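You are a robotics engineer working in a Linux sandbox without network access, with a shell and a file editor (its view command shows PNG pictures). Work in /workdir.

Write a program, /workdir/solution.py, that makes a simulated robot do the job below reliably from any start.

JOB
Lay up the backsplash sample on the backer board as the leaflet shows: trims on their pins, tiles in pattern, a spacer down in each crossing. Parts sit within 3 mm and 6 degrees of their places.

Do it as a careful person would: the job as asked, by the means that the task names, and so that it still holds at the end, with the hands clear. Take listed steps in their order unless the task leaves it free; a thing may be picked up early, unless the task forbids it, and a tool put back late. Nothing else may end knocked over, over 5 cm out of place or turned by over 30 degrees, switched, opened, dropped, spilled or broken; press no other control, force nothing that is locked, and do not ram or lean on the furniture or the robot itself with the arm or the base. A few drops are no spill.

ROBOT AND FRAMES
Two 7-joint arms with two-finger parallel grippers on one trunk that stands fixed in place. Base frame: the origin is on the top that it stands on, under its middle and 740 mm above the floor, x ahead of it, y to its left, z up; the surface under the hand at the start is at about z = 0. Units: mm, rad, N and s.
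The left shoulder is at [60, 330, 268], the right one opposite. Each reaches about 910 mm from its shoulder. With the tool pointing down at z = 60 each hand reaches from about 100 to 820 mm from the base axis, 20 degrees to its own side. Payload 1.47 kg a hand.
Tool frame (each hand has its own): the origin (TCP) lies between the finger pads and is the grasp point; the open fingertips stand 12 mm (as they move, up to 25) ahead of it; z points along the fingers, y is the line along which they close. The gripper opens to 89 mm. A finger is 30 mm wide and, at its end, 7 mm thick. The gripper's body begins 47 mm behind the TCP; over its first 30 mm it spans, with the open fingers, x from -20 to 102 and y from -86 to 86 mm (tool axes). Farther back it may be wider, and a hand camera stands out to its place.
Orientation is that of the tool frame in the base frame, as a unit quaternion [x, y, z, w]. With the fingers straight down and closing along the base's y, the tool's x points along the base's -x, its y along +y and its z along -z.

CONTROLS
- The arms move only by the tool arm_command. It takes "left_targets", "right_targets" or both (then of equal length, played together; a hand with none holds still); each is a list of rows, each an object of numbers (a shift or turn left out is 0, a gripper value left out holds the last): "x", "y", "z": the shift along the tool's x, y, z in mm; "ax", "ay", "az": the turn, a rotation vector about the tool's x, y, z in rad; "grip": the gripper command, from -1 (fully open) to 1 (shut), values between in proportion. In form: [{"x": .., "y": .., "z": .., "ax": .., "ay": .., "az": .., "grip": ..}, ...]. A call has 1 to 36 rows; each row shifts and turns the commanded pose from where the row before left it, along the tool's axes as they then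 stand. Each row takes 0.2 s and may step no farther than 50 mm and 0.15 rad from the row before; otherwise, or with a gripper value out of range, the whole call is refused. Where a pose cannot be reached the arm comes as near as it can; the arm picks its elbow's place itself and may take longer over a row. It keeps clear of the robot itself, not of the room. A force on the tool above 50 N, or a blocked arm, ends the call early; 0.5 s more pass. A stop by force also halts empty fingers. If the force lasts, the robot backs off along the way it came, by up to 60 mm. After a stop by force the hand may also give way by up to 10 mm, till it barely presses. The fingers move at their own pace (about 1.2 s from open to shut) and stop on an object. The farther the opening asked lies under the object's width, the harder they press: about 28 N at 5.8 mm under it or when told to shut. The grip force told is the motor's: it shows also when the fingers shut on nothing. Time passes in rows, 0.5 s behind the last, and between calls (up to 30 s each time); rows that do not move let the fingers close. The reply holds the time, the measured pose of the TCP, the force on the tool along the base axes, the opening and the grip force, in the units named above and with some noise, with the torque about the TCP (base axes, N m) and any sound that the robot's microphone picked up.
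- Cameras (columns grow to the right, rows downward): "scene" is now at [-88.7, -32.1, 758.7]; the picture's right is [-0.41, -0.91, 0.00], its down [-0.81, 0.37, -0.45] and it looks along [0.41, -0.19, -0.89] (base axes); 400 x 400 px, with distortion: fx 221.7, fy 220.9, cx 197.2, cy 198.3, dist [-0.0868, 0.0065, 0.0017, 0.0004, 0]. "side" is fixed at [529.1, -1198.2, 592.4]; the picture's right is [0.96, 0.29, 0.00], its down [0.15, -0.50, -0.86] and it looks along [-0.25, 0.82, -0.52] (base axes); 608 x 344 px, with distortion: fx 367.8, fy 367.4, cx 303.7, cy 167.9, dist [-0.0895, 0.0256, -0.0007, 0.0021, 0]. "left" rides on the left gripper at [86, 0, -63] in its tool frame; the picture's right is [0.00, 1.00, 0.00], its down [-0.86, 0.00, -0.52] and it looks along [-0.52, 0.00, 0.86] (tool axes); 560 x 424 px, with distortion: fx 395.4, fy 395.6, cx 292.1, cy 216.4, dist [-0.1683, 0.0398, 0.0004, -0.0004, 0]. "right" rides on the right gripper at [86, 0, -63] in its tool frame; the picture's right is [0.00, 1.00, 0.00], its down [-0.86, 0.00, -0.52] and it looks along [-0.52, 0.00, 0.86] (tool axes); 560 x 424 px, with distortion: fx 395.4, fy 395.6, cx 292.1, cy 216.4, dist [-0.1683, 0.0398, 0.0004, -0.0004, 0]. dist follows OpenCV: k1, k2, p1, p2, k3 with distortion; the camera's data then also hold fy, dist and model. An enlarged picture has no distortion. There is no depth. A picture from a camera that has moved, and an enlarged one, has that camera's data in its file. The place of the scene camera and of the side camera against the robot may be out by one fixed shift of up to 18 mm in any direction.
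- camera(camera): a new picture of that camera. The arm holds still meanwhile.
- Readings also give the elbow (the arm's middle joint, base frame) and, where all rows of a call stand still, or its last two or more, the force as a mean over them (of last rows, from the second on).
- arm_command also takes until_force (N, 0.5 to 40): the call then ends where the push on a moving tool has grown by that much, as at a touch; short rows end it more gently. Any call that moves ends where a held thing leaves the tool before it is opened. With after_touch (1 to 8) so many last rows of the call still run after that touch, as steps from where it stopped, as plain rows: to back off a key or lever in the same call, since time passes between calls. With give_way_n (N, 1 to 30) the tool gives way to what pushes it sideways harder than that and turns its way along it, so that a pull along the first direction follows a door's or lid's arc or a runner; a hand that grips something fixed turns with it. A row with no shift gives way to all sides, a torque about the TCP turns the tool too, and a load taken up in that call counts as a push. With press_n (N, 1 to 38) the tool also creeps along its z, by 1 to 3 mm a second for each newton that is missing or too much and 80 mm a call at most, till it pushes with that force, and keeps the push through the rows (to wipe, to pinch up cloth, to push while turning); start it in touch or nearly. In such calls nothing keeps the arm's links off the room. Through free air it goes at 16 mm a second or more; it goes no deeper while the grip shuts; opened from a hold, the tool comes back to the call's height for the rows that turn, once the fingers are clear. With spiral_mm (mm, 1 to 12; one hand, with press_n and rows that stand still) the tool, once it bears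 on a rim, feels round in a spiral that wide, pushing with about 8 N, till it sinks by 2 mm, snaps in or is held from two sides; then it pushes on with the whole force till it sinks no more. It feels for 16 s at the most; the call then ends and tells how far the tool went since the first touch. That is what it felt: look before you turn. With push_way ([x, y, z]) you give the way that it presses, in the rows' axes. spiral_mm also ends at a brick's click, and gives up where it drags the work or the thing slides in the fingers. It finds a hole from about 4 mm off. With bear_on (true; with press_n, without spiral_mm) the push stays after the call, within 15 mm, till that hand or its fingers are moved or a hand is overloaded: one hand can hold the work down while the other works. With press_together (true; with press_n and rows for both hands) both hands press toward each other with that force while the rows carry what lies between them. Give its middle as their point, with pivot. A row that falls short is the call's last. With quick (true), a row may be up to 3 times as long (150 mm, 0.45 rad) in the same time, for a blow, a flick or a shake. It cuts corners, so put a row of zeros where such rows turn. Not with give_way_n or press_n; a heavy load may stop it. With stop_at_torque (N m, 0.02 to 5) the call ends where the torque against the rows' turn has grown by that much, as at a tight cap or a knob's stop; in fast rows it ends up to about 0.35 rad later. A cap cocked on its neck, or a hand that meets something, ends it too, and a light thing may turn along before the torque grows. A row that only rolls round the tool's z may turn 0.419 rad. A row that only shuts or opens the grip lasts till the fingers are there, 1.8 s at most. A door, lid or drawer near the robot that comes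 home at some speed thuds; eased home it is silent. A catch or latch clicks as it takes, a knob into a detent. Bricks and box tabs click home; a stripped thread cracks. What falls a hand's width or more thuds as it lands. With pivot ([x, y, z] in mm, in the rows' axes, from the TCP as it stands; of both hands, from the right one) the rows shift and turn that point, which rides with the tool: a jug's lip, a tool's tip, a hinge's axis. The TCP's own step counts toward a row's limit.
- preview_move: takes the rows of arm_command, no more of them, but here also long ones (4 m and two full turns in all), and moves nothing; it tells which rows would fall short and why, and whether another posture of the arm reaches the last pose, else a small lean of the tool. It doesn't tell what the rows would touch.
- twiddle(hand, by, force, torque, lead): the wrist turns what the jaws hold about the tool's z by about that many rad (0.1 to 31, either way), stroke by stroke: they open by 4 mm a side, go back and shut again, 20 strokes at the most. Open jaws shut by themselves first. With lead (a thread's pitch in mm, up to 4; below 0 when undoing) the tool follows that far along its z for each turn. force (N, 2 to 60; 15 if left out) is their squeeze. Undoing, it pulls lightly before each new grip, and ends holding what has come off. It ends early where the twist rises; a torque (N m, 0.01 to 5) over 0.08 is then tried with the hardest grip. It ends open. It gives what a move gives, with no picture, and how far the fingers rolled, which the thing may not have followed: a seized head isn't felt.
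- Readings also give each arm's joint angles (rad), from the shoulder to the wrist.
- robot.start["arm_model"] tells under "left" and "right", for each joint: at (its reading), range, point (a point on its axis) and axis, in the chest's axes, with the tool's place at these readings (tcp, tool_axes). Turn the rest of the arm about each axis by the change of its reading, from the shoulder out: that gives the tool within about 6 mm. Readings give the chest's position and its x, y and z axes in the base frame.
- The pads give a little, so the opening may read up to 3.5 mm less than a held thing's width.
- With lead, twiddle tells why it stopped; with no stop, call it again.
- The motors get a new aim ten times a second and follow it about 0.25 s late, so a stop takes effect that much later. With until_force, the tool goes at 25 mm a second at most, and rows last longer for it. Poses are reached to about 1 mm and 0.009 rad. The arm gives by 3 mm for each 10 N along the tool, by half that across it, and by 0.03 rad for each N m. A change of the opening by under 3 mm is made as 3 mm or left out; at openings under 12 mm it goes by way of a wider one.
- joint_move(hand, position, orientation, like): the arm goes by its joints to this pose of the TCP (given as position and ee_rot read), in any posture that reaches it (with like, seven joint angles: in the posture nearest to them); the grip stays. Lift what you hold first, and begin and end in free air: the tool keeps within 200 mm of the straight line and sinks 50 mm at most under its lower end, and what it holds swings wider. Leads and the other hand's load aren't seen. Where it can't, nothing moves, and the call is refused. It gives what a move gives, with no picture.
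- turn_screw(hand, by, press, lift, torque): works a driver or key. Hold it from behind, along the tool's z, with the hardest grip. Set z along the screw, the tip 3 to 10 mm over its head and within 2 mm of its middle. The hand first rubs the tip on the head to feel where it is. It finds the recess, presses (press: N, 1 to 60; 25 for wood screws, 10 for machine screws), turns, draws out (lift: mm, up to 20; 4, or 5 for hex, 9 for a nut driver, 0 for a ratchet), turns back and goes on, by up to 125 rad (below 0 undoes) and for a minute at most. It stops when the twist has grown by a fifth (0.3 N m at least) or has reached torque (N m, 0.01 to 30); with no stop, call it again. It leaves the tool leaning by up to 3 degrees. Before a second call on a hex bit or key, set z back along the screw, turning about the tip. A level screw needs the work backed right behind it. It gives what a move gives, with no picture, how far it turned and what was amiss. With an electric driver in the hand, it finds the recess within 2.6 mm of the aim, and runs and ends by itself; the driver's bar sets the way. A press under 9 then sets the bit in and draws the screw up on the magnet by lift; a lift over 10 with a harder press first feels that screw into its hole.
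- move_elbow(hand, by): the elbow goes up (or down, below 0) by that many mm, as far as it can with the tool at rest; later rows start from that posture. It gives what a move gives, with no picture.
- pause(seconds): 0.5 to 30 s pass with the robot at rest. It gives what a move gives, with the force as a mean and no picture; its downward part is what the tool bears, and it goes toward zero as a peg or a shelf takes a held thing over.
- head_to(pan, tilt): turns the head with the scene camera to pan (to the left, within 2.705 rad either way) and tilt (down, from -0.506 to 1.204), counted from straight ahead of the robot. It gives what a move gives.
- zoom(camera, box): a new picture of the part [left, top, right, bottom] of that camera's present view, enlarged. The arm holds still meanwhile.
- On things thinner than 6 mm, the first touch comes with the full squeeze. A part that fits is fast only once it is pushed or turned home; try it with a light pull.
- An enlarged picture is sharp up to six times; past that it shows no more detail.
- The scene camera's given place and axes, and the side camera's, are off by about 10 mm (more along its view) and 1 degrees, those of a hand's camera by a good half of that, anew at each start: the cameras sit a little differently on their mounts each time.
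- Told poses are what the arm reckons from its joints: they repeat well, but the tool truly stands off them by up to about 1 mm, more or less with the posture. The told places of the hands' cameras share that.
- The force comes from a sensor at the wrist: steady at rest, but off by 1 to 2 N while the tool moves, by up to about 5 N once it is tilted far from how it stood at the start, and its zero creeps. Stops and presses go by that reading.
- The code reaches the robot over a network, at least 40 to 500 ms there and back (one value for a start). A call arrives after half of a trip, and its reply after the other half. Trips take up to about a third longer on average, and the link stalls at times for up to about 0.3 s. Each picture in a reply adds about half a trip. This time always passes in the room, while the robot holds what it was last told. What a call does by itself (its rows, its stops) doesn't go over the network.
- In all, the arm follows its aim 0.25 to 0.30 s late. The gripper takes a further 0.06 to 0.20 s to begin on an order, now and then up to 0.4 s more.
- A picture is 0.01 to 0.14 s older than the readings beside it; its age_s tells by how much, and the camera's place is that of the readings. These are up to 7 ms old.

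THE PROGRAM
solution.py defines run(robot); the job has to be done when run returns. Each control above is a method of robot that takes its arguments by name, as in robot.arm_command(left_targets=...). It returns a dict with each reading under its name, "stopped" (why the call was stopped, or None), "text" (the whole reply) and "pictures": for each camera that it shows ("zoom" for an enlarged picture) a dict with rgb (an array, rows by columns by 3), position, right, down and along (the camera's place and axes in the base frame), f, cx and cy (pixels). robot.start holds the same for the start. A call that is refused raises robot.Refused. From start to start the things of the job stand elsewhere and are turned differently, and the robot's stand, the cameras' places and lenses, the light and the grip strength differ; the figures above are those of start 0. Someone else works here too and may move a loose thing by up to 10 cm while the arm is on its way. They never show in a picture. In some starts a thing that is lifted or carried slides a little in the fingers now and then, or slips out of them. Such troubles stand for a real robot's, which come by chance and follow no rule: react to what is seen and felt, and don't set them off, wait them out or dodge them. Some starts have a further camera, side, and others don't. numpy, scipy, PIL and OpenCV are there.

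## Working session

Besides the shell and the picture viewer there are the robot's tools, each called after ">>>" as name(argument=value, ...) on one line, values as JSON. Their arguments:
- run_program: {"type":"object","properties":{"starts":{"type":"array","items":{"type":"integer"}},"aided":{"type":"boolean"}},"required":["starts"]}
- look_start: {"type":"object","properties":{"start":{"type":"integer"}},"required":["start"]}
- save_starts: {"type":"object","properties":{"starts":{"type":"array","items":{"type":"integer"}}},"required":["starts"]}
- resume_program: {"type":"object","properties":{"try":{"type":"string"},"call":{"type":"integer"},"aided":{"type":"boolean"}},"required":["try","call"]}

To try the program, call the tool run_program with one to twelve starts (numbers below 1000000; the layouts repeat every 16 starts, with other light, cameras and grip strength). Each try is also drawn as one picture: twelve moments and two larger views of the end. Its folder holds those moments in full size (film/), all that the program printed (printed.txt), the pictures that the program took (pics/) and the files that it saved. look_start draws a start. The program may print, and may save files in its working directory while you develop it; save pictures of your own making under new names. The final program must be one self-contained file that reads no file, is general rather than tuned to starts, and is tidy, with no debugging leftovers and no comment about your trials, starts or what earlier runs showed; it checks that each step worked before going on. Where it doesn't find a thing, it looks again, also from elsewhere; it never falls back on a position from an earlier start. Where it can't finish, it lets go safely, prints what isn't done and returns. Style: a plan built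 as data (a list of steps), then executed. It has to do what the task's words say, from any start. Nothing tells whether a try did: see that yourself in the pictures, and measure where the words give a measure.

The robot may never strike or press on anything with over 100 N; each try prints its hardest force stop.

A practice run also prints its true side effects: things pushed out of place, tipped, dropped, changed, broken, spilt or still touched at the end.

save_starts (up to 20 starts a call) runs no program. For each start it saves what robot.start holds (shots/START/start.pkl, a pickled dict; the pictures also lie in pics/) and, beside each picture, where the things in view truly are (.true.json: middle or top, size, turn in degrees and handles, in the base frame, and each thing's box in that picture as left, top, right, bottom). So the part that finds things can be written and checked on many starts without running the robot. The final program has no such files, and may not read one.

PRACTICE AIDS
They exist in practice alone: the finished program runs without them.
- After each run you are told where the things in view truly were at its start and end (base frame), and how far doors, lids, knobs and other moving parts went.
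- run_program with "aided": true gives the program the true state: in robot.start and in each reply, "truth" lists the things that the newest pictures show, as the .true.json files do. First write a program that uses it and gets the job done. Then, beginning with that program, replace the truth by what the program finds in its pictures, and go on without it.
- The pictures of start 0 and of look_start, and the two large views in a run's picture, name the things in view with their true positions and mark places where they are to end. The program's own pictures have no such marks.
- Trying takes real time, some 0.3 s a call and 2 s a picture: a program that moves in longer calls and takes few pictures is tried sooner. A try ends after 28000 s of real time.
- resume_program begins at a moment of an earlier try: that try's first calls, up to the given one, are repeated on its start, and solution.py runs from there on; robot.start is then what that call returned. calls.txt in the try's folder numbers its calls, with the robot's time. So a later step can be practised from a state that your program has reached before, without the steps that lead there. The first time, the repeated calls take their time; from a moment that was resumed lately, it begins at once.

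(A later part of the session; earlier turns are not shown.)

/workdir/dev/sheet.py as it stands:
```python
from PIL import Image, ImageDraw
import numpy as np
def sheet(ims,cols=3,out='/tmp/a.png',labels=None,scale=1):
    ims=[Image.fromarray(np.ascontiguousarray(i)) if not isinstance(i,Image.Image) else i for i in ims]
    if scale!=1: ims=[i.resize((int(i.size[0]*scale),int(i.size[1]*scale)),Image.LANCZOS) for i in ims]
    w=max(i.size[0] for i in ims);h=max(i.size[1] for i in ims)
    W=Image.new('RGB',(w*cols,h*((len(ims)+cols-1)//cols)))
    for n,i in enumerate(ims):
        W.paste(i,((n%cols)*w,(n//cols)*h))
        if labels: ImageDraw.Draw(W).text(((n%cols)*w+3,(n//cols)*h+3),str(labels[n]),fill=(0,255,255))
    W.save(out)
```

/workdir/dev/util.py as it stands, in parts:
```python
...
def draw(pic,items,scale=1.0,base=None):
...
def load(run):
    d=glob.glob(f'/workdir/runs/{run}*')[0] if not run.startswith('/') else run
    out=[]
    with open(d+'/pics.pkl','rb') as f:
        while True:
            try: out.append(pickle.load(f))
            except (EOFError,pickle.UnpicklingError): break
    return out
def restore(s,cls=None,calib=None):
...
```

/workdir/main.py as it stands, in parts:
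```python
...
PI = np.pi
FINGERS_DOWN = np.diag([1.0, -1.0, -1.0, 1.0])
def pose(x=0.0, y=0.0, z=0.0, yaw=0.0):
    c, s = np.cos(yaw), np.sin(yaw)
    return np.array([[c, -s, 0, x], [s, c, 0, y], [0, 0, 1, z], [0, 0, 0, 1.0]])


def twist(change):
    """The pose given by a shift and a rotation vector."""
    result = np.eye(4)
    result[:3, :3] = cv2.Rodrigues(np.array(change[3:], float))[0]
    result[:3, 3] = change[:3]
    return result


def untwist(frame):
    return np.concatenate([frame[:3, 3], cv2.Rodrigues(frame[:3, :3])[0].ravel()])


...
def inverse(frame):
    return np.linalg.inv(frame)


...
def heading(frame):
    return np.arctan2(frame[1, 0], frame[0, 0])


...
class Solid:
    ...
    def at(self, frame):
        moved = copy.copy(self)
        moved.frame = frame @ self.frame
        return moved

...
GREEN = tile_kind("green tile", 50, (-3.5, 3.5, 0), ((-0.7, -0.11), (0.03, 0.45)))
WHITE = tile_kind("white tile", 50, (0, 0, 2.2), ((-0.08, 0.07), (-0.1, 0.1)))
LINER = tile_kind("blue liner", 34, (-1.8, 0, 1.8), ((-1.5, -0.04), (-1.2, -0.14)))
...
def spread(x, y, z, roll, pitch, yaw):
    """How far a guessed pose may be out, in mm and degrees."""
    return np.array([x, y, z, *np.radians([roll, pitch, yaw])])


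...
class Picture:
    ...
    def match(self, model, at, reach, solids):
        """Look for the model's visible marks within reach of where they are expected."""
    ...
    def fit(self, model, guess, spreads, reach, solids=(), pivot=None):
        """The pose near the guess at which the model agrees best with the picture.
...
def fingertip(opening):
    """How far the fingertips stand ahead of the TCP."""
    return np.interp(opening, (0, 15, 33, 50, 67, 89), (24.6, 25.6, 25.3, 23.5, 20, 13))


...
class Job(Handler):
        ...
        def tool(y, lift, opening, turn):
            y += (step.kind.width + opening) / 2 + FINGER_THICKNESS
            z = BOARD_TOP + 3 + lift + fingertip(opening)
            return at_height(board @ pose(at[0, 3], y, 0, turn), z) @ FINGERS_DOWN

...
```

```bash
cd /workdir; cat src/p7_handler.py src/p8_job.py
```

```text
# ------------------------------------------------------------------------------- handling parts

HOVER_HEIGHT = 15.0         # a held part is lined up this far over its place
IN_HAND = spread(5, 0.4, 2, 0.5, 5, 0.5)
SPACER_IN_HAND = spread(3, 0.4, 2, 0.5, 5, 4)


class Handler(Bench):
    """Picks parts up, carries them, sets them down and slides them."""

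    def __init__(self, robot):
        super().__init__(robot)
        self.held = None            # the route on which a part is in the fingers
        self.variety = 0.0          # grows with each setback, so that other routes get their turn
        self.chance = np.random.default_rng(0)

    def carry_routes(self, part, place=None, plain=False):
        """Ways to pick a part up and, if a place is given, to set it down there."""
        kind, flat, routes = part.kind, level(part.at), []
        grips = [(kind.shifts[0], 0, 12)] if plain else itertools.product(kind.shifts, kind.leans, (12, 6))
        turns = [0] if place is None else np.arange(0, 2 * PI, kind.symmetry)
        for (shift, lean, room), side, turn in itertools.product(grips, range(kind.sides), turns):
            hold = (pose(yaw=2 * PI * side / kind.sides) @ pose(shift, 0, kind.tip_height + 11 * abs(lean))
                    @ FINGERS_DOWN @ twist([0, 0, 0, 0, lean, 0]) @ pose(z=-fingertip(kind.width)))
            stops = [at_height(flat @ hold, LOOK_HEIGHT + flat[2, 3]), part.at @ hold,
                     at_height(flat, CARRY_HEIGHT) @ hold]
            cost = abs(shift) / 10 + 40 * abs(lean) + (12 - room) / 3 + self.variety * self.chance.random()
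            if place is not None:
                end = place @ pose(yaw=turn)
                stops += [at_height(end, CARRY_HEIGHT) @ hold, raised(end, HOVER_HEIGHT) @ hold, end @ hold]
                cost += apart(flat, end) / 300 + abs(wrap(heading(end) - heading(flat))) / 3
                if kind.probes is not None and (end @ hold)[:2, 0] @ (end - self.board)[:2, 3] > 50:
                    cost += 2.5         # from outside, the camera would see the trim in front of the tile's end
            routes.append(Route(stops, kind.width + room, cost, part=part, hold=hold, turn=turn))
        return routes

    def approach(self, parts, routes_for):
        """Bring a hand over one of the parts and look at it closely.  Gives the route on, or None."""
        route = self.enter([route for part in parts for route in routes_for(part)])
        if route is None:
            return None
        for _ in range(4):
            arm, part, viewpoint = route.arm, route.part, route.arm.aim
            self.note(arm.picture(), part)
            route = self.enter(routes_for(part))
            if route is None:
                raise Setback(f"a {part.kind.name} lies otherwise than it seemed")
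            if route.arm is arm and alike(arm.aim, viewpoint, 35, 50):
                return route
        raise Setback("no steady way to a part was found")

    def pick_up(self, route):
        arm, part, drop = route.arm, route.part, 28
        arm.go(raised(route.stops[GRASP], drop))
        self.note(arm.picture(), part)
        grasp = part.at @ route.hold
        if not alike(grasp, route.stops[GRASP], 5, 20 if part.kind is SPACER else 5):
            raise Setback(f"the {part.kind.name} has moved")
        if not alike(raised(grasp, drop), arm.aim, 1, 1):
            arm.go(raised(grasp, drop))
        if arm.feel_down(drop, 5) > 2.5:
            raise Setback("a finger met something on its way down")
        arm.set_opening(part.kind.width - 7)
        if abs(arm.opening - part.kind.width + 0.5) > 3:
            arm.set_opening(route.opening)
            raise Setback(f"the fingers did not close on the {part.kind.name}")
        self.loose.remove(part)
        self.held = route

    def still_holds(self):
        return self.held is not None and self.held.arm.opening > self.held.part.kind.width - 4.5

    def carry(self):
        route = self.held
        route.arm.go(*route.legs[LIFT], route.stops[LIFT], *route.legs[CARRY], route.stops[CARRY], *route.legs[HOVER])
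        if not self.still_holds():
            raise Setback(f"the {route.part.kind.name} slipped out")

    def in_hand(self, picture):
        """Where the held part is, which may have slid or turned between the pads."""
        route, kind = self.held, self.held.part.kind
        free = SPACER_IN_HAND if kind is SPACER else IN_HAND

        def fit_at(slide, pitch, spreads):
            guess = picture.tool @ twist([slide, 0, 15, 0, pitch, 0]) @ pose(z=-15) @ inverse(route.hold)
            return picture.fit(kind.model, guess, spreads, 4, pivot=guess @ pose(yaw=heading(route.hold)))

        for slides, pitches in (((0, -6, 6), (0,)), (range(-24, 25, 8), (0, -0.12, 0.12, -0.25, 0.25))):
            expected = picture.tool @ inverse(route.hold)
            fit = max((fit_at(slide, pitch, free) for slide in slides for pitch in pitches),
                      key=lambda each: each.merit - apart(each.at, expected))
            if fit.support > 0.6 and fit.pinning > 6:
                change = untwist(inverse(picture.tool) @ fit.at @ route.hold)
                if abs(change[2]) < 4.5 and abs(change[4]) < 0.06:       # too little to be told from its width
                    fit = fit_at(change[0], 0, free * (1, 1, 0.01, 0.01, 0.001, 1))
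                route.hold = inverse(fit.at) @ picture.tool
                return fit.at
        raise Setback(f"the {kind.name} is not seen between the fingers")

    def let_go(self):
        """Open the fingers and lift them off the part.  Gives the part, loose again."""
        route, arm, part = self.held, self.held.arm, self.held.part
        part.at = level(arm.tool @ inverse(route.hold))
        part.at[2, 3] = self.ground(part.at[None, :3, 3], self.low_things())[0]
        arm.set_opening(part.kind.width + RELEASE)
        self.held = None
        self.loose.append(part)
        arm.go(raised(arm.aim, 24))
        return part

    def put_down(self):
        """Lower the held part onto whatever is under it."""
        arm = self.held.arm
        arm.feel_down((arm.aim @ inverse(self.held.hold))[2, 3] + 4, 4)
        return self.let_go()

    def put_back(self):
        """Return the held part along its way to where it lay."""
        route, arm = self.held, self.held.arm
        way = [route.stops[LIFT], *route.legs[CARRY]]
        reached = np.argmin([apart(arm.aim, each) + 50 * norm(untwist(inverse(arm.aim) @ each)[3:]) for each in way])
        arm.follow([at_height(arm.aim, way[0][2, 3]), *way[reached::-1]])
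        self.put_down()

    # Parts that cannot be taken straight to their place.

    def has_room(self, part, at, margin):
        """Whether the part could lie flat at the pose with the margin free round it."""
        solids = self.low_things(part)
        around, under = apply(at, part.kind.footprint(margin, 1)), apply(at, part.kind.footprint(-6))
        return (all(solid.distance(around).min() > 0 for solid in (*solids, *self.screens()))
                and (self.ground(under, solids) > at[2, 3] - 2).all())

    def free_spots(self, part, near):
        """Poses on the bare table where the part has room, the nearest first."""
        cells = self.cells[self.off_worktop(self.cells) < -35]
        for cell in cells[np.argsort(norm(cells - near))]:
            if self.is_table[norm(self.cells - cell) < part.kind.body.half[0] + 10].all():
                spots = (pose(*cell, heading(self.board) + turn) for turn in np.arange(4) * PI / 4)
                yield from (spot for spot in spots if self.has_room(part, spot, 22))

    def move_aside(self, parts, onward=None):
        """Take one of the parts to a free spot, from which it can go on to a place if one is given."""
        for part in parts:
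            if not self.possible(self.carry_routes(part)):
                continue
            near = (part.at + (part.at if onward is None else onward))[:3, 3] / 2
            for spot in itertools.islice(self.free_spots(part, near), 120):
                if onward is not None and not self.possible(self.carry_routes(Part(part.kind, spot), onward, True)):
                    continue
                route = self.approach([part], lambda each, spot=spot: self.carry_routes(each, spot))
                if route is not None:
                    self.pick_up(route)
                    self.carry()
                    self.put_down()
                    return True
        return False

    def drag_routes(self, part, shift, along=0.0):
        """Ways to slide a part by pressing on it with shut fingers, leaning them to reach far."""
        routes, top = [], apply(part.at, (along, 0, part.kind.height + 3))
        for arm in self.arms:
            yaws = heading(part.at) + np.arange(4) * PI / 2
            for lean, yaw in (*((0, yaw) for yaw in yaws), *((lean, arm.polar(part.at)[1]) for lean in (0.35, 0.6))):
                touch = (pose(*top, yaw) @ FINGERS_DOWN @ twist([0, 0, 0, 0, lean, 0])
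                         @ pose(10 * (lean > 0), 0, -fingertip(0)))
                stops = [raised(touch, 60 if norm(shift) > 14 else 30), touch, pose(*shift) @ touch]
                routes.append(Route(stops, 0, 8 * lean + self.variety * self.chance.random(), arm, part))
        return routes

    @staticmethod
    def drag(route):
        """Slide the route's part from its second stop to its third."""
        arm, (above, start, end) = route.arm, route.stops
        shift = end @ inverse(start)
        arm.go(raised(start, 4))
        arm.feel_down(12, 3)
        arm.follow([shift @ arm.aim], step=5, press_n=4, push_way=(-arm.aim[2, :3]).tolist())
        route.part.at = shift @ route.part.at
        arm.aim = arm.tool
        arm.follow([at_height(arm.aim, above[2, 3])])
        arm.aim = arm.tool

    def drag_clear(self, parts):
        """Slide one of the parts to where the fingers can take it."""
        for length, part in itertools.product((16, 30, 60, 100, 150), parts):
            for bearing in heading(part.at) + PI / 2 + np.arange(16) * PI / 8:
                shift = length * np.array([np.cos(bearing), np.sin(bearing)])
                way = [pose(*shift * share) @ part.at for share in np.linspace(0, 1, length // 10 + 2)[1:]]
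                short_of_it = Part(part.kind, pose(*shift * 0.75) @ part.at)
                if not (all(self.has_room(part, at, -1 if length < 40 else 6) for at in way)
                        and self.possible([replace(route, part=part)
                                           for route in self.carry_routes(short_of_it, plain=True)])):
                    continue
                route = self.approach([part], lambda each, shift=shift: self.drag_routes(each, shift))
                if route is not None:
                    self.drag(route)
                    self.note(route.arm.picture(), part)
                    return True
        return False

    def fetch(self, kind, place):
        """Pick up a part of the kind and bring it over the place, clearing the board of strays first."""
        for _ in range(8):
            strays = [part for part in self.loose if self.on_board(part)]
            parts = strays or [part for part in self.loose if part.kind is kind]
            in_the_way = len(strays) > 1 or any(part.kind is not kind for part in strays)
            route = None if in_the_way else self.approach(parts, lambda part: self.carry_routes(part, place))
            if route is not None:
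                self.pick_up(route)
                self.carry()
                return
            if not (self.move_aside(parts, None if in_the_way else place) or self.drag_clear(parts)):
                break
        self.loose = [part for part in self.loose if part not in parts]      # they have to be looked for afresh
        raise Setback(f"no {kind.name} can be brought to its place")


# -------------------------------------------------------------------------------------- the job

ATTEMPTS = 10
ON_BOARD = spread(3, 3, 0.02, 0.01, 0.01, 3)
ALLOWED = 2.4               # the misfit at which a part no longer counts as laid
PECKS = ((0, 0), (0, 0), (1, 0), (-1, 0), (0, 1), (0, -1), (1, 1), (-1, -1), (1, -1), (-1, 1))


class Job(Handler):
    """Lays the parts on the board and checks them there."""

    def target(self, step):
        """Where the step's part is to be set down, in the board's frame."""
        if step.kind is not SPACER:
            return pose(y=step.lead) @ step.place
        corners = np.vstack([apply(at, lattice(*((-half, half) for half in laid.kind.body.half[:2]), (0,)))
                             for laid, at in self.laid.items() if laid.lead])
        nearest = np.sort(corners[np.argsort(norm(corners - step.place[:3, 3]))[:4]], axis=0)
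        return pose(*nearest[1:3].mean(axis=0))         # the middle of what the four tiles leave open

    def line_up(self, place):
        """The tool pose that puts the held part at the place, from pictures that show part and board."""
        arm, kind = self.held.arm, self.held.part.kind
        for _ in range(4):
            picture = arm.picture()
            at = self.in_hand(picture)
            board = self.register(picture, [kind.body.at(at)])
            seen = inverse(board) @ at
            seen = level(seen) if tilt(seen) < 0.035 else seen
            board = level(board)
            goal = board @ place @ pose(yaw=self.held.turn) @ inverse(seen) @ inverse(board) @ picture.tool
            if tilt(goal) > 0.36 or apart(goal, picture.tool) > 35:
                raise Setback(f"the {kind.name} has slid too far in the fingers")
            if alike(raised(goal, HOVER_HEIGHT), picture.tool, 3, 2):
                return goal
            arm.go(raised(goal, HOVER_HEIGHT))
        raise Setback(f"the {kind.name} does not line up")

    def seat(self, step, place):
        """Lower the held part till it is down, starting afresh whenever it lands on something."""
        arm = self.held.arm
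        inward = -2.5 * np.sign(step.x) * (step.lead > 0)        # keeps a tile off the trim beside it
        for x, y in PECKS:
            goal = self.line_up(place)
            start = pose(*self.board[:2, :2] @ (x + inward, y), HOVER_HEIGHT - 3) @ goal
            arm.go_exactly(start)
            if arm.feel_down(HOVER_HEIGHT, 4 if step.lead else 7) < 6:
                break
            arm.go(raised(arm.aim, 5), raised(goal, HOVER_HEIGHT))
        else:
            raise Setback(f"the {step.kind.name} does not go down")
        if step.lead:
            arm.go_exactly(at_height(goal, arm.tool[2, 3] + 0.5))

    def fit_on_board(self, picture, kind, at, board, but=None):
        """Fit a part near a pose in the board's frame, minding what stands in front of it."""
        solids = [BATTEN.at(board), *(step.kind.body.at(board @ laid) for step, laid in self.laid.items() if step is not but),
                  *(part.solid for part in self.loose if apart(part.at, board @ at) > 10)]
        solids = [solid.grown(1.5) for solid in solids] + self.screens()
        return picture.fit(kind.model, board @ at_height(at, BOARD_TOP), ON_BOARD, 4, solids)

    def gauge(self, picture, part, pinning=0):
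        """Measure a part that lies on the board.  Gives its pose in the board's frame, and that frame."""
        board = self.register(picture)
        fit = self.fit_on_board(picture, part.kind, inverse(self.board) @ part.at, board)
        if fit.support < 0.55 or fit.pinning < pinning:
            raise Setback(f"the {part.kind.name} does not lie where it was put")
        at = at_height(level(inverse(board) @ fit.at), BOARD_TOP)
        part.at = self.board @ at
        return at, level(board)

    def close_view(self, step):
        """A picture from straight over a tile's inner end, where its height does not distort the measure."""
        routes = []
        for end in (-np.sign(step.x),) if step.x else (-1, 1):
            for yaw, back, cost in ((PI * (end < 0), 78, 0), (PI / 2, 45, 2), (-PI / 2, 45, 2)):
                tool = self.board @ pose(step.x + 52 * end, step.y, 78, yaw) @ pose(-back) @ FINGERS_DOWN
                routes.append(Route([tool], self.active.opening, cost + self.variety * self.chance.random()))
        route = self.enter(routes)
        if route is None:
            raise Setback(f"there is no view of the {step.name}")
        return route.arm.picture()

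    def push_home(self, step, part, at, board):
        """Close the joint by pushing the tile with the back of a finger, where there is room for that."""
        def tool(y, lift, opening, turn):
            y += (step.kind.width + opening) / 2 + FINGER_THICKNESS
            z = BOARD_TOP + 3 + lift + fingertip(opening)
            return at_height(board @ pose(at[0, 3], y, 0, turn), z) @ FINGERS_DOWN

        route = self.enter([
            Route([tool(y, lift, opening, turn) for y, lift in ((at[1, 3] + 6, 20), (at[1, 3] + 6, 0), (step.y + 3, 0))],
                  opening, cost, part=part) for opening, cost in ((14, 0), (0, 1)) for turn in (0, PI)])
        if route is None:
            return
        arm = route.arm
        if arm.feel_down(20, 5) > 2:
            raise Setback("a finger met something on its way down")
        arm.follow([route.stops[2]], step=3, until_force=6)
        part.at = self.board @ pose(y=step.y + 2 - at[1, 3]) @ at
        for _ in range(5):
            at, _ = self.gauge(arm.picture(), part)
            left = at[1, 3] - step.y
            if left < 0.5:
                break
            arm.follow([pose(*self.board[:2, 1] * -0.9 * left) @ arm.aim], step=2, until_force=6)
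            part.at = self.board @ pose(y=-0.8 * left) @ at
        back = pose(*self.board[:2, 1] * 3) @ arm.aim
        arm.go(back, raised(back, 35))

    def true_up(self, step, part):
        """Slide a tile under a fingertip till it measures right.  Gives its last measure."""
        for tolerance in (1.0, 1.1, 1.3, 1.6, 2.0, np.inf):
            at, _ = self.gauge(self.close_view(step), part, pinning=5)
            if self.misfit(step, at) < tolerance:
                return at
            askew = abs(wrap(heading(at))) > 0.02
            points = lattice((-36, 36) if askew else (0,), (0,), (0,))
            errors = apply(step.place, points) - apply(at, points)
            worst = norm(errors).argmax()
            route = self.enter(self.drag_routes(part, self.board[:2, :2] @ errors[worst, :2], points[worst, 0]))
            if route is None:
                return at
            self.drag(route)

    @staticmethod
    def misfit(step, at):
        """How far a part is off its place: the larger of its shift in mm and its turn in degrees."""
        turn = np.degrees(wrap(heading(at) - step.yaw, step.kind.symmetry))
        return max(apart(at, step.place), abs(turn) / (2.5 if step.kind is SPACER else 1))

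    def lay(self, step):
        place = self.target(step)
        self.fetch(step.kind, self.board @ place)
        self.seat(step, place)
        part = self.let_go()
        part.at = self.board @ place
        at, board = self.gauge(self.active.picture(), part)
        if step.lead and self.misfit(step, pose(y=-step.lead) @ at) < 5:
            self.push_home(step, part, at, board)
            at = self.true_up(step, part)
        if self.misfit(step, at) > ALLOWED:
            raise Setback(f"the {step.name} is off its place")
        self.loose.remove(part)
        self.laid[step] = at

    def doubtful_steps(self):
        """The steps whose parts seem to have shifted, from pictures of the whole board."""
        self.viewpoints, seen = [], {}
        for picture in self.sweep(apply(self.board, [at[:3, 3] for at in self.laid.values()]), 170, most=4):
            board = self.register(picture)
            self.note(picture)
            for step, at in self.laid.items():
                fit = self.fit_on_board(picture, step.kind, at, board, but=step)
                if fit.match.in_view > (seen[step][0] if step in seen else 30):
                    shifted = self.misfit(step, inverse(board) @ fit.at) > max(1.8, self.misfit(step, at) + 0.7)
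                    seen[step] = fit.match.in_view, shifted or fit.support < 0.4
        return [step for step in PLAN if step in seen and seen[step][1]]

    def look_over(self):
        """Check what is laid.  A tile that has shifted is slid back; what cannot be set right is loose again."""
        try:
            steps = self.doubtful_steps()
        except Setback:
            self.refind_board()
            steps = self.doubtful_steps()
        for step in steps:
            part = Part(step.kind, self.board @ self.laid.pop(step))
            self.loose.append(part)
            if step.lead:
                at = self.true_up(step, part)
            else:
                picture = self.look_at(apply(part.at, part.kind.footprint(0)), 110)
                at = self.gauge(picture, part)[0] if picture else inverse(self.board) @ part.at
            if self.misfit(step, at) < ALLOWED:
                self.loose.remove(part)
                self.laid[step] = at

    def empty_hand(self):
        """Let go of whatever is held, at a safe place, and lift the hand."""
        if self.still_holds():
            self.put_back()
        self.held = None
        if self.active is not None:
            self.withdraw(self.active)

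    def recover(self, step):
        """After a setback: free the hand, check the board and find the part for the step again."""
        near = self.active.tool[:3, 3]
        self.empty_hand()
        self.search([step.kind], near)
        if self.laid:
            self.look_over()

    def work(self):
        """Do the first open step of the plan till none is left, trying each again after setbacks."""
        setbacks, troubled = dict.fromkeys(PLAN, 0), False
        while self.open_steps():
            step = self.open_steps()[0]
            self.variety = setbacks[step] // 2 * 2.0
            try:
                if troubled:
                    self.recover(step)
                else:
                    self.lay(step)
                    if step.then_check:
                        self.look_over()
                troubled = False
            except Setback:
                setbacks[step] += 1
                if setbacks[step] == ATTEMPTS:
                    raise
                troubled = True

    def stand_clear(self):
        try:
            self.empty_hand()
        except Setback as setback:
            print(f"While letting go: {setback}.")
        if self.active is not None:
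            self.park(self.active)


def run(robot):
    job = Job(robot)
    try:
        job.survey()
        job.work()
    except Setback as setback:
        print(f"Stopped: {setback}.")
    job.stand_clear()
    missing = [step.name for step in job.open_steps()]
    print("Not done: " + "; ".join(missing) if missing else "The sample is laid up.")
```

```bash
cd /workdir; ls; ls dev; cat dev/build.py dev/hook.py dev/job.py dev/util.py dev/ed.py dev/L dev/show.py 2>/dev/null; ls runs 2>/dev/null | tail -30
```

```text
dev
main.py
pics
runs
shots
solution.py
src
start0
L
base.py
build.py
bundle0.py
cam.py
ed.py
holds.py
hook.py
job.py
kin0.py
only_survey.py
place_stats.py
plan_test.py
probe.py
probe2.py
sheet.py
show.py
t_kin.py
util.py
vis_eval.py
import glob,sys
src=''.join(open(f).read() for f in sorted(glob.glob('/workdir/src/p*.py')))
open('/workdir/main.py','w').write(src)
if len(sys.argv)>1 and sys.argv[1]=='final': open('/workdir/solution.py','w').write(src)
elif len(sys.argv)>1: open('/workdir/solution.py','w').write(src+''.join(open(f'/workdir/dev/{h}.py').read() for h in sys.argv[1:]))


# ---- development hooks (not part of the final program)
import pickle as _pickle, time as _time, traceback as _tb, functools as _ft
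np.set_printoptions(precision=2, suppress=True, linewidth=220)
_LOG = open('log.txt', 'w', buffering=1)
_S = dict(t=0, n=0, job=None, calls=0)
def _log(*a):
    print(f"[{_S['t']:6.1f} c{_S['calls']}]", *a, file=_LOG)
def _p(T):
    if T is None: return 'None'
    u = np.degrees(untwist(inverse(level(T)) @ T @ (FINGERS_DOWN if T[2, 2] < 0 else np.eye(4)))[3:5])
    return f"({T[0,3]:.1f},{T[1,3]:.1f},{T[2,3]:.1f} y{np.degrees(heading(T)):.1f}" + (f" tilt{u[0]:.1f},{u[1]:.1f})" if np.abs(u).max() > 0.45 else ")")
class _Robot:
    def __init__(s, r): s._r = r; s.start = r.start; s.Refused = r.Refused
    def __getattr__(s, name):
        f = getattr(s._r, name)
        def call(**kw):
            _S['calls'] += 1
            try: r = f(**kw)
            except s.Refused as e:
                _log('REFUSED', name, str(e)[:250]); raise
            _S['t'] = r.get('t', _S['t'])
            if name == 'preview_move':
                if 'fall short' in r['text']: _log('PREVIEW', r['text'][:400].replace('\n', ' '))
            elif name in ('camera', 'zoom'): _S['last'] = r
            else:
                h = kw.get('hand') or ('left' if 'left_targets' in kw else 'right')
                T = frame_of(r[h + '_position'], Rotation.from_quat(r[h + '_ee_rot']).as_matrix().T)
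                extra = {k: v for k, v in kw.items() if k in ('until_force', 'press_n', 'spiral_mm')}
                if name == 'joint_move': extra = 'dq %.2f' % np.abs(np.array(kw['like']) - r[h + '_joint angles']).max()
                snd = [l for l in r['text'].split('\n') if any(w in l.lower() for w in ('sound', 'thud', 'click', 'crack', 'heard'))]
                _log('   .', name[:5], h[0], len(kw.get(h + '_targets', [])), _p(T), 'w', r[h + '_width'], 'F', r[h + '_ft_force'], 'q', np.round(r[h + '_joint angles'], 2).tolist(), extra or '', ('STOP ' + str(r['stopped'])) if r['stopped'] else '', snd or '')
            return r
        return call
def _wrap(cls, name, show):
    f = getattr(cls, name)
    @_ft.wraps(f)
    def g(self, *a, **k):
        t = _time.process_time()
        r = f(self, *a, **k)
        try:
            m = show(self, r, *a, **k)
            if m is not None: _log(name, m, '[cpu %.2f]' % (_time.process_time() - t))
        except Exception as e: _log(name, 'logfail', repr(e))
        return r
    setattr(cls, name, g)
def _save_picture(arm, pic):
    _S['n'] += 1; pic.n = _S['n']; j = _S['job']
    shot = dict(_S['last']['pictures'][arm.side]); ok, png = cv2.imencode('.png', shot.pop('rgb'))
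    state = dict(n=pic.n, t=_S['t'], side=arm.side, shot=shot, png=png, tool=arm.tool, opening=arm.opening, mount=arm.mount, grey=arm.grey, armboard=arm.board, angles=arm.angles,
                 board=j.board, leaflet=j.leaflet, loose=[(p.kind.name, p.at, p.seen_from) for p in j.loose], laid={s.name: a for s, a in j.laid.items()}, truth=_S['last'].get('truth'), worktop=j.worktop and j.worktop.points)
    with open('pics.pkl', 'ab') as f: _pickle.dump(state, f)
    return f"#{pic.n} {arm.side}"
_wrap(Arm, 'picture', _save_picture)
_wrap(Bench, 'spot_board', lambda s, r, pic: f"#{pic.n} {_p(r[0])} {r[1]:.2f}")
_wrap(Bench, 'fit_board', lambda s, r, pic, guess, *a, **k: f"#{pic.n} hits {r.hits}/{r.match.in_view} pin{r.pinning} d {untwist(inverse(pic.tool) @ r.at @ inverse(guess) @ pic.tool) * (1, 1, 1, 57.3, 57.3, 57.3)}")
_wrap(Bench, 'calibrate', lambda s, r, arm, views: f"{arm.side} {untwist(arm.mount) * (1, 1, 1, 57.3, 57.3, 57.3)} board {_p(arm.board)} res {[round(float(np.median(np.abs(p.errors(m, arm.board)))), 2) for p, m in views]}")
_wrap(Bench, 'find_leaflet', lambda s, r, pics: _p(inverse(s.board) @ s.leaflet))
_wrap(Bench, 'note', lambda s, r, pic, w=None: (f'wanted {_p(w.at)} ' if w else '') + f"#{pic.n} " + ' '.join(f"{k.name[:5]}:{sum(p.kind is k for p in s.loose)}" for k in KINDS))
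_wrap(Bench, 'survey', lambda s, r: '\n' + '\n'.join(f"        {p.kind.name} {_p(p.at)} from {p.seen_from:.0f}" for p in s.loose))
_wrap(Mover, 'enter', lambda s, r, routes: f"{len(routes)} routes -> " + (f"{r.arm.side} cost {r.cost:.1f} " + ' '.join(_p(t) for t in r.stops) if r else 'NONE'))
_wrap(Mover, 'travel', lambda s, r, arm, q, goal: None if r else f"FAILED {arm.side} {_p(goal)} {q}")
_init = Bench.__init__
def _init2(self, robot):
    _S['job'] = self; _init(self, robot)
Bench.__init__ = _init2
_sb = Setback.__init__
def _sb2(self, *a):
    _sb(self, *a); _log('SETBACK', *a)
Setback.__init__ = _sb2
def _truth(j, kindname=None, near=None):
    t = _S['last'].get('truth')
    if not t or near is None: return ''
    b = [x for x in t if x['name'] != 'backer board']
    if not b: return ''
    x = min(b, key=lambda x: norm(np.array(x['centre'][:2]) - near[:2, 3]))
    return f" TRUE {x['centre']} y{x['yaw']} t{x['tilt']}"
def _fit(f): return f"{f.hits}/{f.match.in_view} pin{f.pinning}"
_pf = Picture.fit
def _pf2(self, *a, **k):
    r = _pf(self, *a, **k); _S.setdefault('fits', []).append(r); _S['fits'] = _S['fits'][-50:]; return r
Picture.fit = _pf2
def _best(at): return next((_fit(f) for f in _S['fits'][::-1] if f.at is at), _fit(_S['fits'][-1]))
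_wrap(Handler, 'in_hand', lambda s, r, pic: f"#{pic.n} hold {_p(s.held.hold)} {_best(r)}")
_wrap(Handler, 'pick_up', lambda s, r, route: f"{route.part.kind.name} {_p(route.part.at)} hold {_p(route.hold)} w {route.arm.opening}" + _truth(s, near=route.part.at))
_wrap(Job, 'line_up', lambda s, r, place: f"goal {_p(r)} from {_p(s.held.arm.tool)}")
_wrap(Arm, 'feel_down', lambda s, r, by, force: f"by {by:.1f} short {r:.1f}")
_wrap(Job, 'gauge', lambda s, r, pic, part, **k: f"#{pic.n} {part.kind.name} {_p(r[0])} {_fit(_S['fits'][-1])}" + _truth(s, near=part.at))
_wrap(Handler, 'move_aside', lambda s, r, *a: f"-> {r}")
_drag = Handler.drag
def _drag2(route):
    _log('drag', route.part.kind.name, (route.stops[2] - route.stops[1])[:2, 3] @ _S['job'].board[:2, :2], _p(route.stops[1])); _drag(route)
Handler.drag = staticmethod(_drag2)
_wrap(Handler, 'drag_clear', lambda s, r, *a: f"-> {r}")
_wrap(Job, 'lay', lambda s, r, step: f"===== {step.name}: {_p(s.laid[step])} misfit {s.misfit(step, s.laid[step]):.2f}")
_wrap(Job, 'doubtful_steps', lambda s, r: f"DOUBT {[x.name for x in r]}")
_wrap(Bench, 'refind_board', lambda s, r: f"REFOUND {_p(s.board)}")
_run = run
def run(robot):
    try: _run(_Robot(robot))
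    except Exception: _log(_tb.format_exc()); print(_tb.format_exc()[-600:])
    print(_S['t'], _S['n'], 'cpu %.0f' % _time.process_time(), 'setbacks', open('log.txt').read().count('SETBACK'))
import sys,pickle,time,json,glob; sys.path[:0]=['/workdir','/workdir/dev']
from main import *
import main
from sheet import sheet
np.set_printoptions(precision=2,suppress=True,linewidth=220)
def P(T):
    if T is None: return 'None'
    return f"({T[0,3]:.1f},{T[1,3]:.1f},{T[2,3]:.1f} y{np.degrees(heading(T)):.1f})"
class FakeRobot:
    def __init__(s,n): s.start=pickle.load(open(f'/workdir/shots/{n}/start.pkl','rb'))
def draw(pic,items,scale=1.0,base=None):
    im=cv2.resize(pic.rgb,None,fx=scale,fy=scale,interpolation=cv2.INTER_CUBIC) if base is None else base
    for it,col in items:
        if isinstance(it,Solid):
            sk=outline(it,(0,0,0),2); f=np.einsum('nfk,nk->nf',sk[:,2:4],pic.eye-sk[:,0])>0
            px=pic.pixels(sk[f[:,0]!=f[:,1],0])
        elif isinstance(it,Fit):
            for p in it.match.pixels: cv2.circle(im,tuple(np.rint(((p+.5)*scale-.5)*4).astype(int)),3,(255,255,0),-1,cv2.LINE_AA,2)
            px=pic.pixels(apply(it.at,it.match.points))
        else: px=pic.pixels(it)
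        for p in px: cv2.circle(im,tuple(np.rint(((p+.5)*scale-.5)*4).astype(int)),3,col,-1,cv2.LINE_AA,2)
    return im
def load(run):
    d=glob.glob(f'/workdir/runs/{run}*')[0] if not run.startswith('/') else run
    out=[]
    with open(d+'/pics.pkl','rb') as f:
        while True:
            try: out.append(pickle.load(f))
            except (EOFError,pickle.UnpicklingError): break
    return out
def restore(s,cls=None,calib=None):
    b=(cls or getattr(main,'Job',Bench))(FakeRobot(0))
    arm=b.arms[s['side']=='right']
    c=calib or s
    arm.tool,arm.opening,arm.mount,arm.grey,arm.board=s['tool'],s['opening'],c['mount'],c['grey'],c['armboard']
    arm.aim=arm.tool; arm.angles=s['angles']
    b.board,b.leaflet=c['board'],c['leaflet']
    if b.leaflet is not None: b.tall+=[CARD.at(b.leaflet),CARD_FOOT.at(b.leaflet)]
    if b.board is not None:
        b.cells=apply(b.board,lattice(np.arange(-600,601,40),np.arange(-440,441,40),(0,))); b.is_table=np.zeros(len(b.cells),bool)
    K={k.name:k for k in KINDS}; S={t.name:t for t in PLAN}
    S.update({f'row {t.name[-1]}, {t.name[:-9]}':t for t in PLAN})
    b.loose=[Part(K[n],at,d) for n,at,d in s['loose']]; b.laid={S[n]:at for n,at in s['laid'].items()}
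    if s.get('worktop') is not None: b.add_to_worktop(s['worktop'])
    elif b.leaflet is not None:
        b.add_to_worktop(b.board_points(b.board))
        for p in b.loose: b.add_to_worktop(apply(p.at,p.kind.footprint(0)))
    b.active=arm
    pic=Picture(dict(s['shot'],rgb=cv2.imdecode(s['png'],1)),arm); pic.n=s['n']
    return b,pic
def sub(f,a,b,n=1):
    import glob
    f=glob.glob(f'/workdir/src/{f}*')[0] if '/' not in f else f
    s=open(f).read(); assert s.count(a)>=1,(f,a); assert n==0 or s.count(a)==1,('many',f,a); open(f,'w').write(s.replace(a,b))
def block(f,start,end,new):
    """replace from the text start up to (not including) the text end"""
    import glob
    f=glob.glob(f'/workdir/src/{f}*')[0] if '/' not in f else f
    s=open(f).read(); i=s.index(start); j=s.index(end,i+1) if end else len(s); open(f,'w').write(s[:i]+new+s[j:])
#!/bin/bash
# usage: L run [from-time] [to-time] ; hides plain calls unless V=1
f=$(ls -d /workdir/runs/$1*|head -1)/log.txt
awk -v a=${2:-0} -v b=${3:-99999} '{t=substr($0,2,6)+0; if($0~/^\[/) on=(t>=a&&t<=b); if(on) print}' $f | { if [ -z "$V" ]; then grep -v '^\[[^]]*\]    \. ' ; else cat; fi; } | sed -e 's/ \[cpu 0\.[0-9]*\]//' -e 's/ q \[[^]]*\]//' -e 's/  */ /g' | cut -c1-${W:-170}
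import sys; sys.path.insert(0,'/workdir/dev')
from util import *
# usage: show.py run:n run:n ... ; draws known loose parts
ims=[];lab=[];C={}
for a in sys.argv[1:]:
    run,n=a.split(':'); run=run if '_' in run else glob.glob(f'/workdir/runs/*_start{run}')[-1].split('/')[-1]
    if run not in C: C[run]={s['n']:s for s in load(run)}
    for k in n.split(','):
        b,pic=restore(C[run][int(k)]); nxt=C[run].get(int(k)+1,C[run][int(k)]); K={x.name:x for x in KINDS}
        items=[(K[nm].body.at(at),(255,0,255)) for nm,at,_ in nxt['loose']]+[(s,(0,255,255)) for s in b.tall[2:]]
        ims.append(draw(pic,items)); lab.append(f'{run[-3:]} #{k}')
sheet(ims,cols=min(3,len(ims)),out='/tmp/v.png',labels=lab)
004_start0
005_start13
006_start0
007_start1
007_start2
007_start3
007_start6
008_start100
008_start101
008_start103
008_start104
008_start106
008_start107
009_start0
009_start100
009_start103
010_start0
010_start100
010_start103
011_start103
012_start200
012_start201
012_start202
012_start203
012_start204
012_start205
012_start206
012_start207
013_start0
014_start0
```

```bash
cd /workdir; cat dev/holds.py; python3 dev/build.py; python3 dev/holds.py t 012_start201 012_start205 012_start207 012_start203 2>&1 | cut -c1-200 | tail -70
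```

```text
import sys,re,glob
for run in sys.argv[2:]:
  for d in sorted(glob.glob(f'/workdir/runs/{run}*')):
    print(d[-12:]); cur=None
    for l in open(d+'/log.txt'):
        m=re.search(r'pick_up (.*?) \(.*hold (\([^)]*\))',l)
        if m:
            if cur: print('  ',cur[:250])
            cur=f"{l[1:7]} {m[1][:5]} {m[2]}:" if (m[1]=='spacer')==(sys.argv[1]=='s') else None
        m=re.search(r'in_hand (#\d+) hold \(([^)]*)\) (\S+)',l)
        if m and cur: cur+=f" | {m[1]} {m[2].replace(' y',' ').replace('tilt','t')} {m[3]}"
        if cur and 'feel_down by 15' in l: cur+=' v'+l.split('short ')[1].split()[0]
        if cur and 'left the tool' in l: cur+=' LOST'
    if cur: print('  ',cur[:250])
012_start201
    128.1 trim (5.0,0.0,28.0 y0.0): | #22 4.8,0.2,28.0 -0.4 90/90 v3.5
    177.9 trim (5.0,0.0,28.0 y0.0): | #30 4.9,-0.1,28.0 -0.4 88/91 v3.2
    204.6 white (0.0,0.0,25.5 y180.0): | #34 1.4,0.3,25.5 179.6 57/67 | #35 1.3,0.4,25.5 179.5 67/69 v3.6
    240.7 white (0.0,0.0,25.5 y0.0): | #42 -1.1,-0.2,25.5 -0.3 82/84 v3.3
    286.7 green (0.0,0.0,25.5 y180.0): | #50 1.6,0.9,25.5 -180.0 40/84 v6.2 | #51 1.4,-0.9,25.5 178.7 35/84 v6.1 | #52 1.7,-0.8,25.5 178.3 32/85 v6.3 | #53 1.3,-0.5,25.5 178.4 32/83 v6.1 LOST
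    338.4 green (0.0,0.0,25.5 y180.0): | #61 0.2,-0.4,25.5 179.8 83/85 v3.0
    375.5 green (0.0,0.0,25.5 y180.0): | #70 -0.2,-0.5,25.5 179.8 46/85 v4.3
    432.8 green (0.0,0.0,25.5 y0.0): | #78 -0.7,0.2,25.5 -0.3 81/84 v3.4
    473.8 white (0.0,0.0,25.5 y180.0): | #85 1.4,0.6,25.5 179.6 39/84 v4.6
    519.3 blue  (0.0,0.0,27.2 y180.0): LOST
    572.1 blue  (0.0,0.0,27.2 y180.0): | #105 0.1,0.6,27.2 179.8 70/72 v3.6
    644.8 blue  (30.0,0.0,27.2 y0.0): | #119 28.0,-0.7,27.2 -0.4 30/42 v3.4
    692.0 blue  (0.0,0.0,27.2 y0.0): | #129 -2.6,-0.6,27.2 0.8 33/70 v10.6
    734.0 blue  (0.0,0.0,27.2 y0.0): | #138 -1.1,-0.6,27.2 -0.2 61/71 v3.3
    768.5 white (0.0,0.0,25.5 y180.0): LOST
    807.9 white (0.0,0.0,25.5 y180.0): | #153 1.0,0.6,25.5 179.6 83/85 v3.3
    889.8 white (30.0,0.0,25.5 y0.0): | #168 16.3,-0.6,25.5 -0.3 29/55 | #169 2.0,-2.1,20.2 -1.2 t0.8,2.0 55/70
    977.0 white (30.0,0.0,25.5 y0.0): | #182 30.2,-0.1,25.5 -0.3 20/48 v3.4
   1045.8 green (0.0,0.0,25.5 y0.0): | #192 -0.4,0.1,25.5 0.1 40/85 v4.3
   1145.9 green (0.0,0.0,25.5 y0.0): | #207 -0.3,-0.5,25.5 -0.4 82/84 v2.7
012_start205
    119.1 trim (-5.0,0.0,28.0 y180.0): | #20 -5.5,0.2,28.0 179.8 88/88 v3.0
    146.9 trim (5.0,0.0,28.0 y0.0): | #24 4.5,0.2,28.0 -0.2 87/89 v3.3
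    172.3 white (0.0,0.0,25.5 y180.0): LOST
    197.3 white (0.0,0.0,25.5 y180.0): | #33 0.6,0.1,25.5 179.9 81/84 v4.1
    230.4 white (0.0,0.0,25.5 y180.0): | #42 0.3,0.3,25.5 -179.9 73/85 v3.9
    281.2 green (0.0,0.0,25.5 y180.0): | #50 0.5,-1.2,25.5 179.8 56/69 v3.5
    347.8 green (0.0,0.0,25.5 y180.0): | #64 0.9,-1.3,25.5 179.9 53/69 v4.0
    396.1 green (0.0,0.0,25.5 y0.0): LOST
    427.6 green (0.0,0.0,25.5 y0.0): LOST
    459.5 green (0.0,0.0,25.5 y0.0): | #83 -0.4,-0.4,25.5 0.1 47/85 v4.3
    504.5 white (0.0,0.0,25.5 y0.0): | #91 -1.2,-0.6,25.5 -0.1 54/84 v3.7
    555.2 blue  (0.0,0.0,27.2 y180.0): | #101 0.6,0.1,27.2 179.8 69/71 v3.4
    598.6 blue  (0.0,0.0,27.2 y0.0): | #109 -0.9,0.0,27.2 -0.2 68/71 v3.6
    638.2 blue  (0.0,0.0,27.2 y0.0): LOST
    714.5 blue  (0.0,0.0,27.2 y0.0): | #133 0.6,-0.1,27.2 -0.6 65/71 v1.0
    753.0 white (0.0,0.0,25.5 y180.0): LOST
012_start207
    109.1 trim (-5.0,0.0,28.0 y180.0): | #20 -4.7,-0.2,28.0 179.9 81/83 v3.6
    134.6 trim (5.0,0.0,28.0 y0.0): | #24 4.4,0.0,28.0 -0.0 82/82 v3.8
    156.6 white (0.0,0.0,25.5 y180.0): | #28 0.9,0.4,25.5 179.9 57/59 v4.1
    193.9 white (0.0,0.0,25.5 y0.0): LOST
    348.2 white (15.0,0.0,25.5 y0.0): | #74 14.6,-0.1,25.5 -0.1 45/47 v3.0
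    390.6 green (0.0,0.0,25.5 y180.0): | #81 1.0,1.2,25.5 180.0 50/93 v3.6
    421.9 green (0.0,0.0,25.5 y180.0): | #89 0.6,1.2,25.5 179.8 66/94 v4.3
    466.1 green (0.0,0.0,25.5 y0.0): | #97 -1.0,0.5,25.5 -0.1 54/59 v4.5
    508.6 white (0.0,0.0,25.5 y0.0): | #105 -0.6,0.6,25.5 -0.1 57/59 v3.5
    541.8 blue  (0.0,0.0,27.2 y180.0): LOST
    562.7 blue  (0.0,0.0,27.2 y180.0): | #118 1.8,0.4,27.2 -179.7 34/52 v4.7
    603.2 blue  (0.0,0.0,27.2 y180.0): LOST
    656.1 blue  (30.0,0.0,27.2 y0.0):
    699.5 blue  (0.0,0.0,27.2 y180.0): | #150 -0.5,-0.5,30.5 179.9 t-0.1,-4.2 43/48 | #151 0.1,-0.7,28.6 180.0 50/52 | #152 -0.8,-0.5,30.3 179.8 t-0.1,-4.3 43/49 | #153 -0.4,-0.4,28.1 -180.0 t-0.1,-0.
    741.5 blue  (0.0,0.0,27.2 y0.0): | #158 -0.9,0.4,27.2 -0.0 49/53 v3.8
012_start203
    102.3 trim (-5.0,0.0,28.0 y180.0): | #19 -5.6,-0.2,28.0 179.9 90/91 v2.6
    129.6 trim (5.0,0.0,28.0 y0.0): | #23 36.6,0.4,28.0 -0.1 76/84 | #24 36.4,0.3,28.0 -0.0 79/84 v3.0
    164.1 white (0.0,0.0,25.5 y180.0): | #28 0.1,0.9,25.5 179.8 63/66 v4.1
    212.5 white (-15.0,0.0,25.5 y0.0): | #36 -16.0,0.6,25.5 0.0 81/83 v3.6
    258.5 green (0.0,0.0,25.5 y180.0): | #43 0.7,1.5,25.5 -179.6 44/74 v3.5
    292.7 green (0.0,0.0,25.5 y180.0): | #51 0.5,1.5,25.5 -179.9 61/74 v3.9
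    336.2 green (0.0,0.0,25.5 y0.0): | #58 -0.9,0.7,25.5 -0.1 48/63 v3.6
    374.2 white (0.0,0.0,25.5 y0.0): | #65 -1.4,0.7,25.5 -0.0 63/65 v3.0
    415.0 blue  (0.0,0.0,27.2 y180.0): | #74 0.5,0.2,27.2 179.8 57/59 v3.3
    451.9 blue  (0.0,0.0,27.2 y0.0): | #81 -1.6,0.4,27.2 -0.0 56/59 v3.3
    484.7 blue  (0.0,0.0,27.2 y0.0): | #88 -1.0,1.2,27.2 -0.6 53/65 v3.6
    519.9 white (0.0,0.0,25.5 y0.0): | #97 -1.5,0.1,25.5 -0.3 61/63 v3.3
    568.3 white (0.0,0.0,25.5 y180.0):
    590.0 white (0.0,0.0,25.5 y180.0): | #107 1.1,-0.8,25.5 179.9 63/65 v3.3
    631.0 green (0.0,0.0,25.5 y0.0): | #116 -1.8,1.3,25.5 -0.2 51/74 v4.4
```

```bash
cd /workdir; for r in 200 201 202 203 204 205 206 207; do echo "== $r"; grep -h "SETBACK" runs/012_start$r/log.txt | sed -e 's/ c[0-9]*\]/]/' -e 's/SETBACK //' -e 's/the //g' | cut -c1-48 | head -14 | tr '\n' ';'; echo; done
```

```text
== 200
[ 365.4] left hand did not get where it was sent;[ 679.8] a finger met something on its way down;[ 720.4] white tile is not where it was;
== 201
[ 152.7] trim is not where it was;[ 310.0] left hand did not get where it was sent;[ 522.9] right hand did not get where it was sen;[ 550.3] a finger met something on its way down;[ 617.8] a finger met something on its way down;[ 702.9] blue liner is not seen between fingers;[ 771.9] right hand did not get where it was sen;[ 838.2] a finger met something on its way down;[ 897.6] white tile is not seen between fingers;[ 938.6] white tile is not where it was;[1091.8] green tile does not lie where it was pu;[1313.9] right hand did not get where it was sen;[1609.0] right hand did not get where it was sen;[1796.4] no spacer can be brought to its place;
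== 202
[ 674.9] left hand did not get where it was sent;[1240.8] a finger met something on its way down;[1286.0] a finger met something on its way down;[1330.8] a finger met something on its way down;[1372.6] a finger met something on its way down;[1415.0] a finger met something on its way down;[1458.3] a finger met something on its way down;[1498.4] a finger met something on its way down;[1541.5] a finger met something on its way down;
== 203
[ 865.8] spacer does not go down;[ 931.3] right hand did not get where it was sen;[ 975.7] right hand did not get where it was sen;
== 204
[ 374.5] left hand did not get where it was sent;[ 620.9] right hand did not get where it was sen;[ 821.6] a finger met something on its way down;[ 907.9] a finger met something on its way down;[1010.6] a finger met something on its way down;[1225.0] a finger met something on its way down;[1299.9] a finger met something on its way down;[1672.0] right hand did not get where it was sen;[1716.2] green tile does not lie where it was pu;[1747.0] no green tile can be brought to its pla;[1816.5] no green tile can be brought to its pla;[1837.9] blue liner does not lie where it was pu;[2101.2] no green tile can be brought to its pla;[2123.0] no green tile can be brought to its pla;
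== 205
[ 173.8] right hand did not get where it was sen;[ 317.2] green tile is not where it was;[ 398.6] right hand did not get where it was sen;[ 429.9] right hand did not get where it was sen;[ 642.2] right hand did not get where it was sen;[ 665.3] no blue liner can be brought to its pla;[ 760.2] right hand did not get where it was sen;[ 788.4] no white tile can be brought to its pla;[ 819.3] no white tile can be brought to its pla;[ 858.5] no white tile can be brought to its pla;[ 903.4] no white tile can be brought to its pla;[ 970.9] no white tile can be brought to its pla;[1055.8] no white tile can be brought to its pla;[1098.7] no white tile can be brought to its pla;
== 206
[ 183.3] trim is not where it was;[1023.9] right hand did not get where it was sen;[1077.3] right hand did not get where it was sen;[1111.7] blue liner does not lie where it was pu;[1152.3] no blue liner can be brought to its pla;[1206.6] no blue liner can be brought to its pla;[1480.8] no blue liner can be brought to its pla;[1755.3] no blue liner can be brought to its pla;[1932.7] no blue liner can be brought to its pla;[2049.0] no blue liner can be brought to its pla;[2147.0] no blue liner can be brought to its pla;[2290.9] no blue liner can be brought to its pla;[2449.2] no blue liner can be brought to its pla;[2604.8] no blue liner can be brought to its pla;
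== 207
[ 199.9] right hand did not get where it was sen;[ 216.8] a white tile lies otherwise than it see;[ 224.3] no white tile can be brought to its pla;[ 258.8] a white tile lies otherwise than it see;[ 267.4] no white tile can be brought to its pla;[ 300.4] a white tile lies otherwise than it see;[ 308.4] no white tile can be brought to its pla;[ 543.9] right hand did not get where it was sen;[ 605.9] right hand did not get where it was sen;[ 621.7] a finger met something on its way down;[ 636.9] a finger met something on its way down;[ 659.0] blue liner is not seen between fingers;[ 680.0] blue liner is not where it was;[ 710.7] blue liner does not line up;
```

```bash
cd /workdir; cat > /tmp/t1.py <<'E'
import sys; sys.path.insert(0,'/workdir/dev')
from util import *
ims=[];lab=[]
for run,n,kind,shift,yaw in (('012_start201',50,GREEN,0,PI),('012_start201',70,GREEN,0,PI),('012_start201',85,WHITE,0,PI),('012_start205',83,GREEN,0,0),('012_start201',129,LINER,0,0),('012_start201',61,GREEN,0,PI)):
    s=[x for x in load(run) if x['n']==n][0]; b,pic=restore(s)
    hold=pose(yaw=yaw)@pose(shift,0,kind.tip_height)@FINGERS_DOWN@pose(z=-fingertip(kind.width))
    best=None
    for sl in (0,-6,6):
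      for pt in (0,-.1,.1):
        guess=pic.tool@twist([sl,0,15,0,pt,0])@pose(z=-15)@inverse(hold)
        f=pic.fit(kind.model,guess,spread(5,1,4,3,6,1),4,pivot=guess@pose(yaw=heading(hold)))
        if best is None or f.merit>best.merit: best=f
    ch=untwist(inverse(pic.tool)@best.at@hold)*(1,1,1,57.3,57.3,57.3)
    print(run,n,best.hits,best.match.in_view,ch,pic.arm.opening)
    ims.append(draw(pic,[(best,(255,0,0))]));lab.append(f'{run[-3:]} {n}')
sheet(ims,cols=3,out='/tmp/v.png',labels=lab)
E
python3 /tmp/t1.py
```

```text
012_start201 50 84 86 [ 0.21  0.16  3.71  0.02  0.37 -0.09] 49.9
012_start201 70 83 85 [-0.83  0.62  1.58  0.3   0.07 -0.14] 49.9
012_start201 85 85 85 [-0.79 -0.59  1.85  0.26  0.33 -0.41] 49.9
012_start205 83 83 85 [-0.3  -0.42  1.5  -0.08 -0.21 -0.07] 50.0
012_start201 129 64 73 [ 0.97 -1.44  4.56 -2.15 -0.43 -0.63] 33.9
012_start201 61 83 85 [-0.09  0.59  0.61  0.45 -0.11 -0.13] 49.9
```

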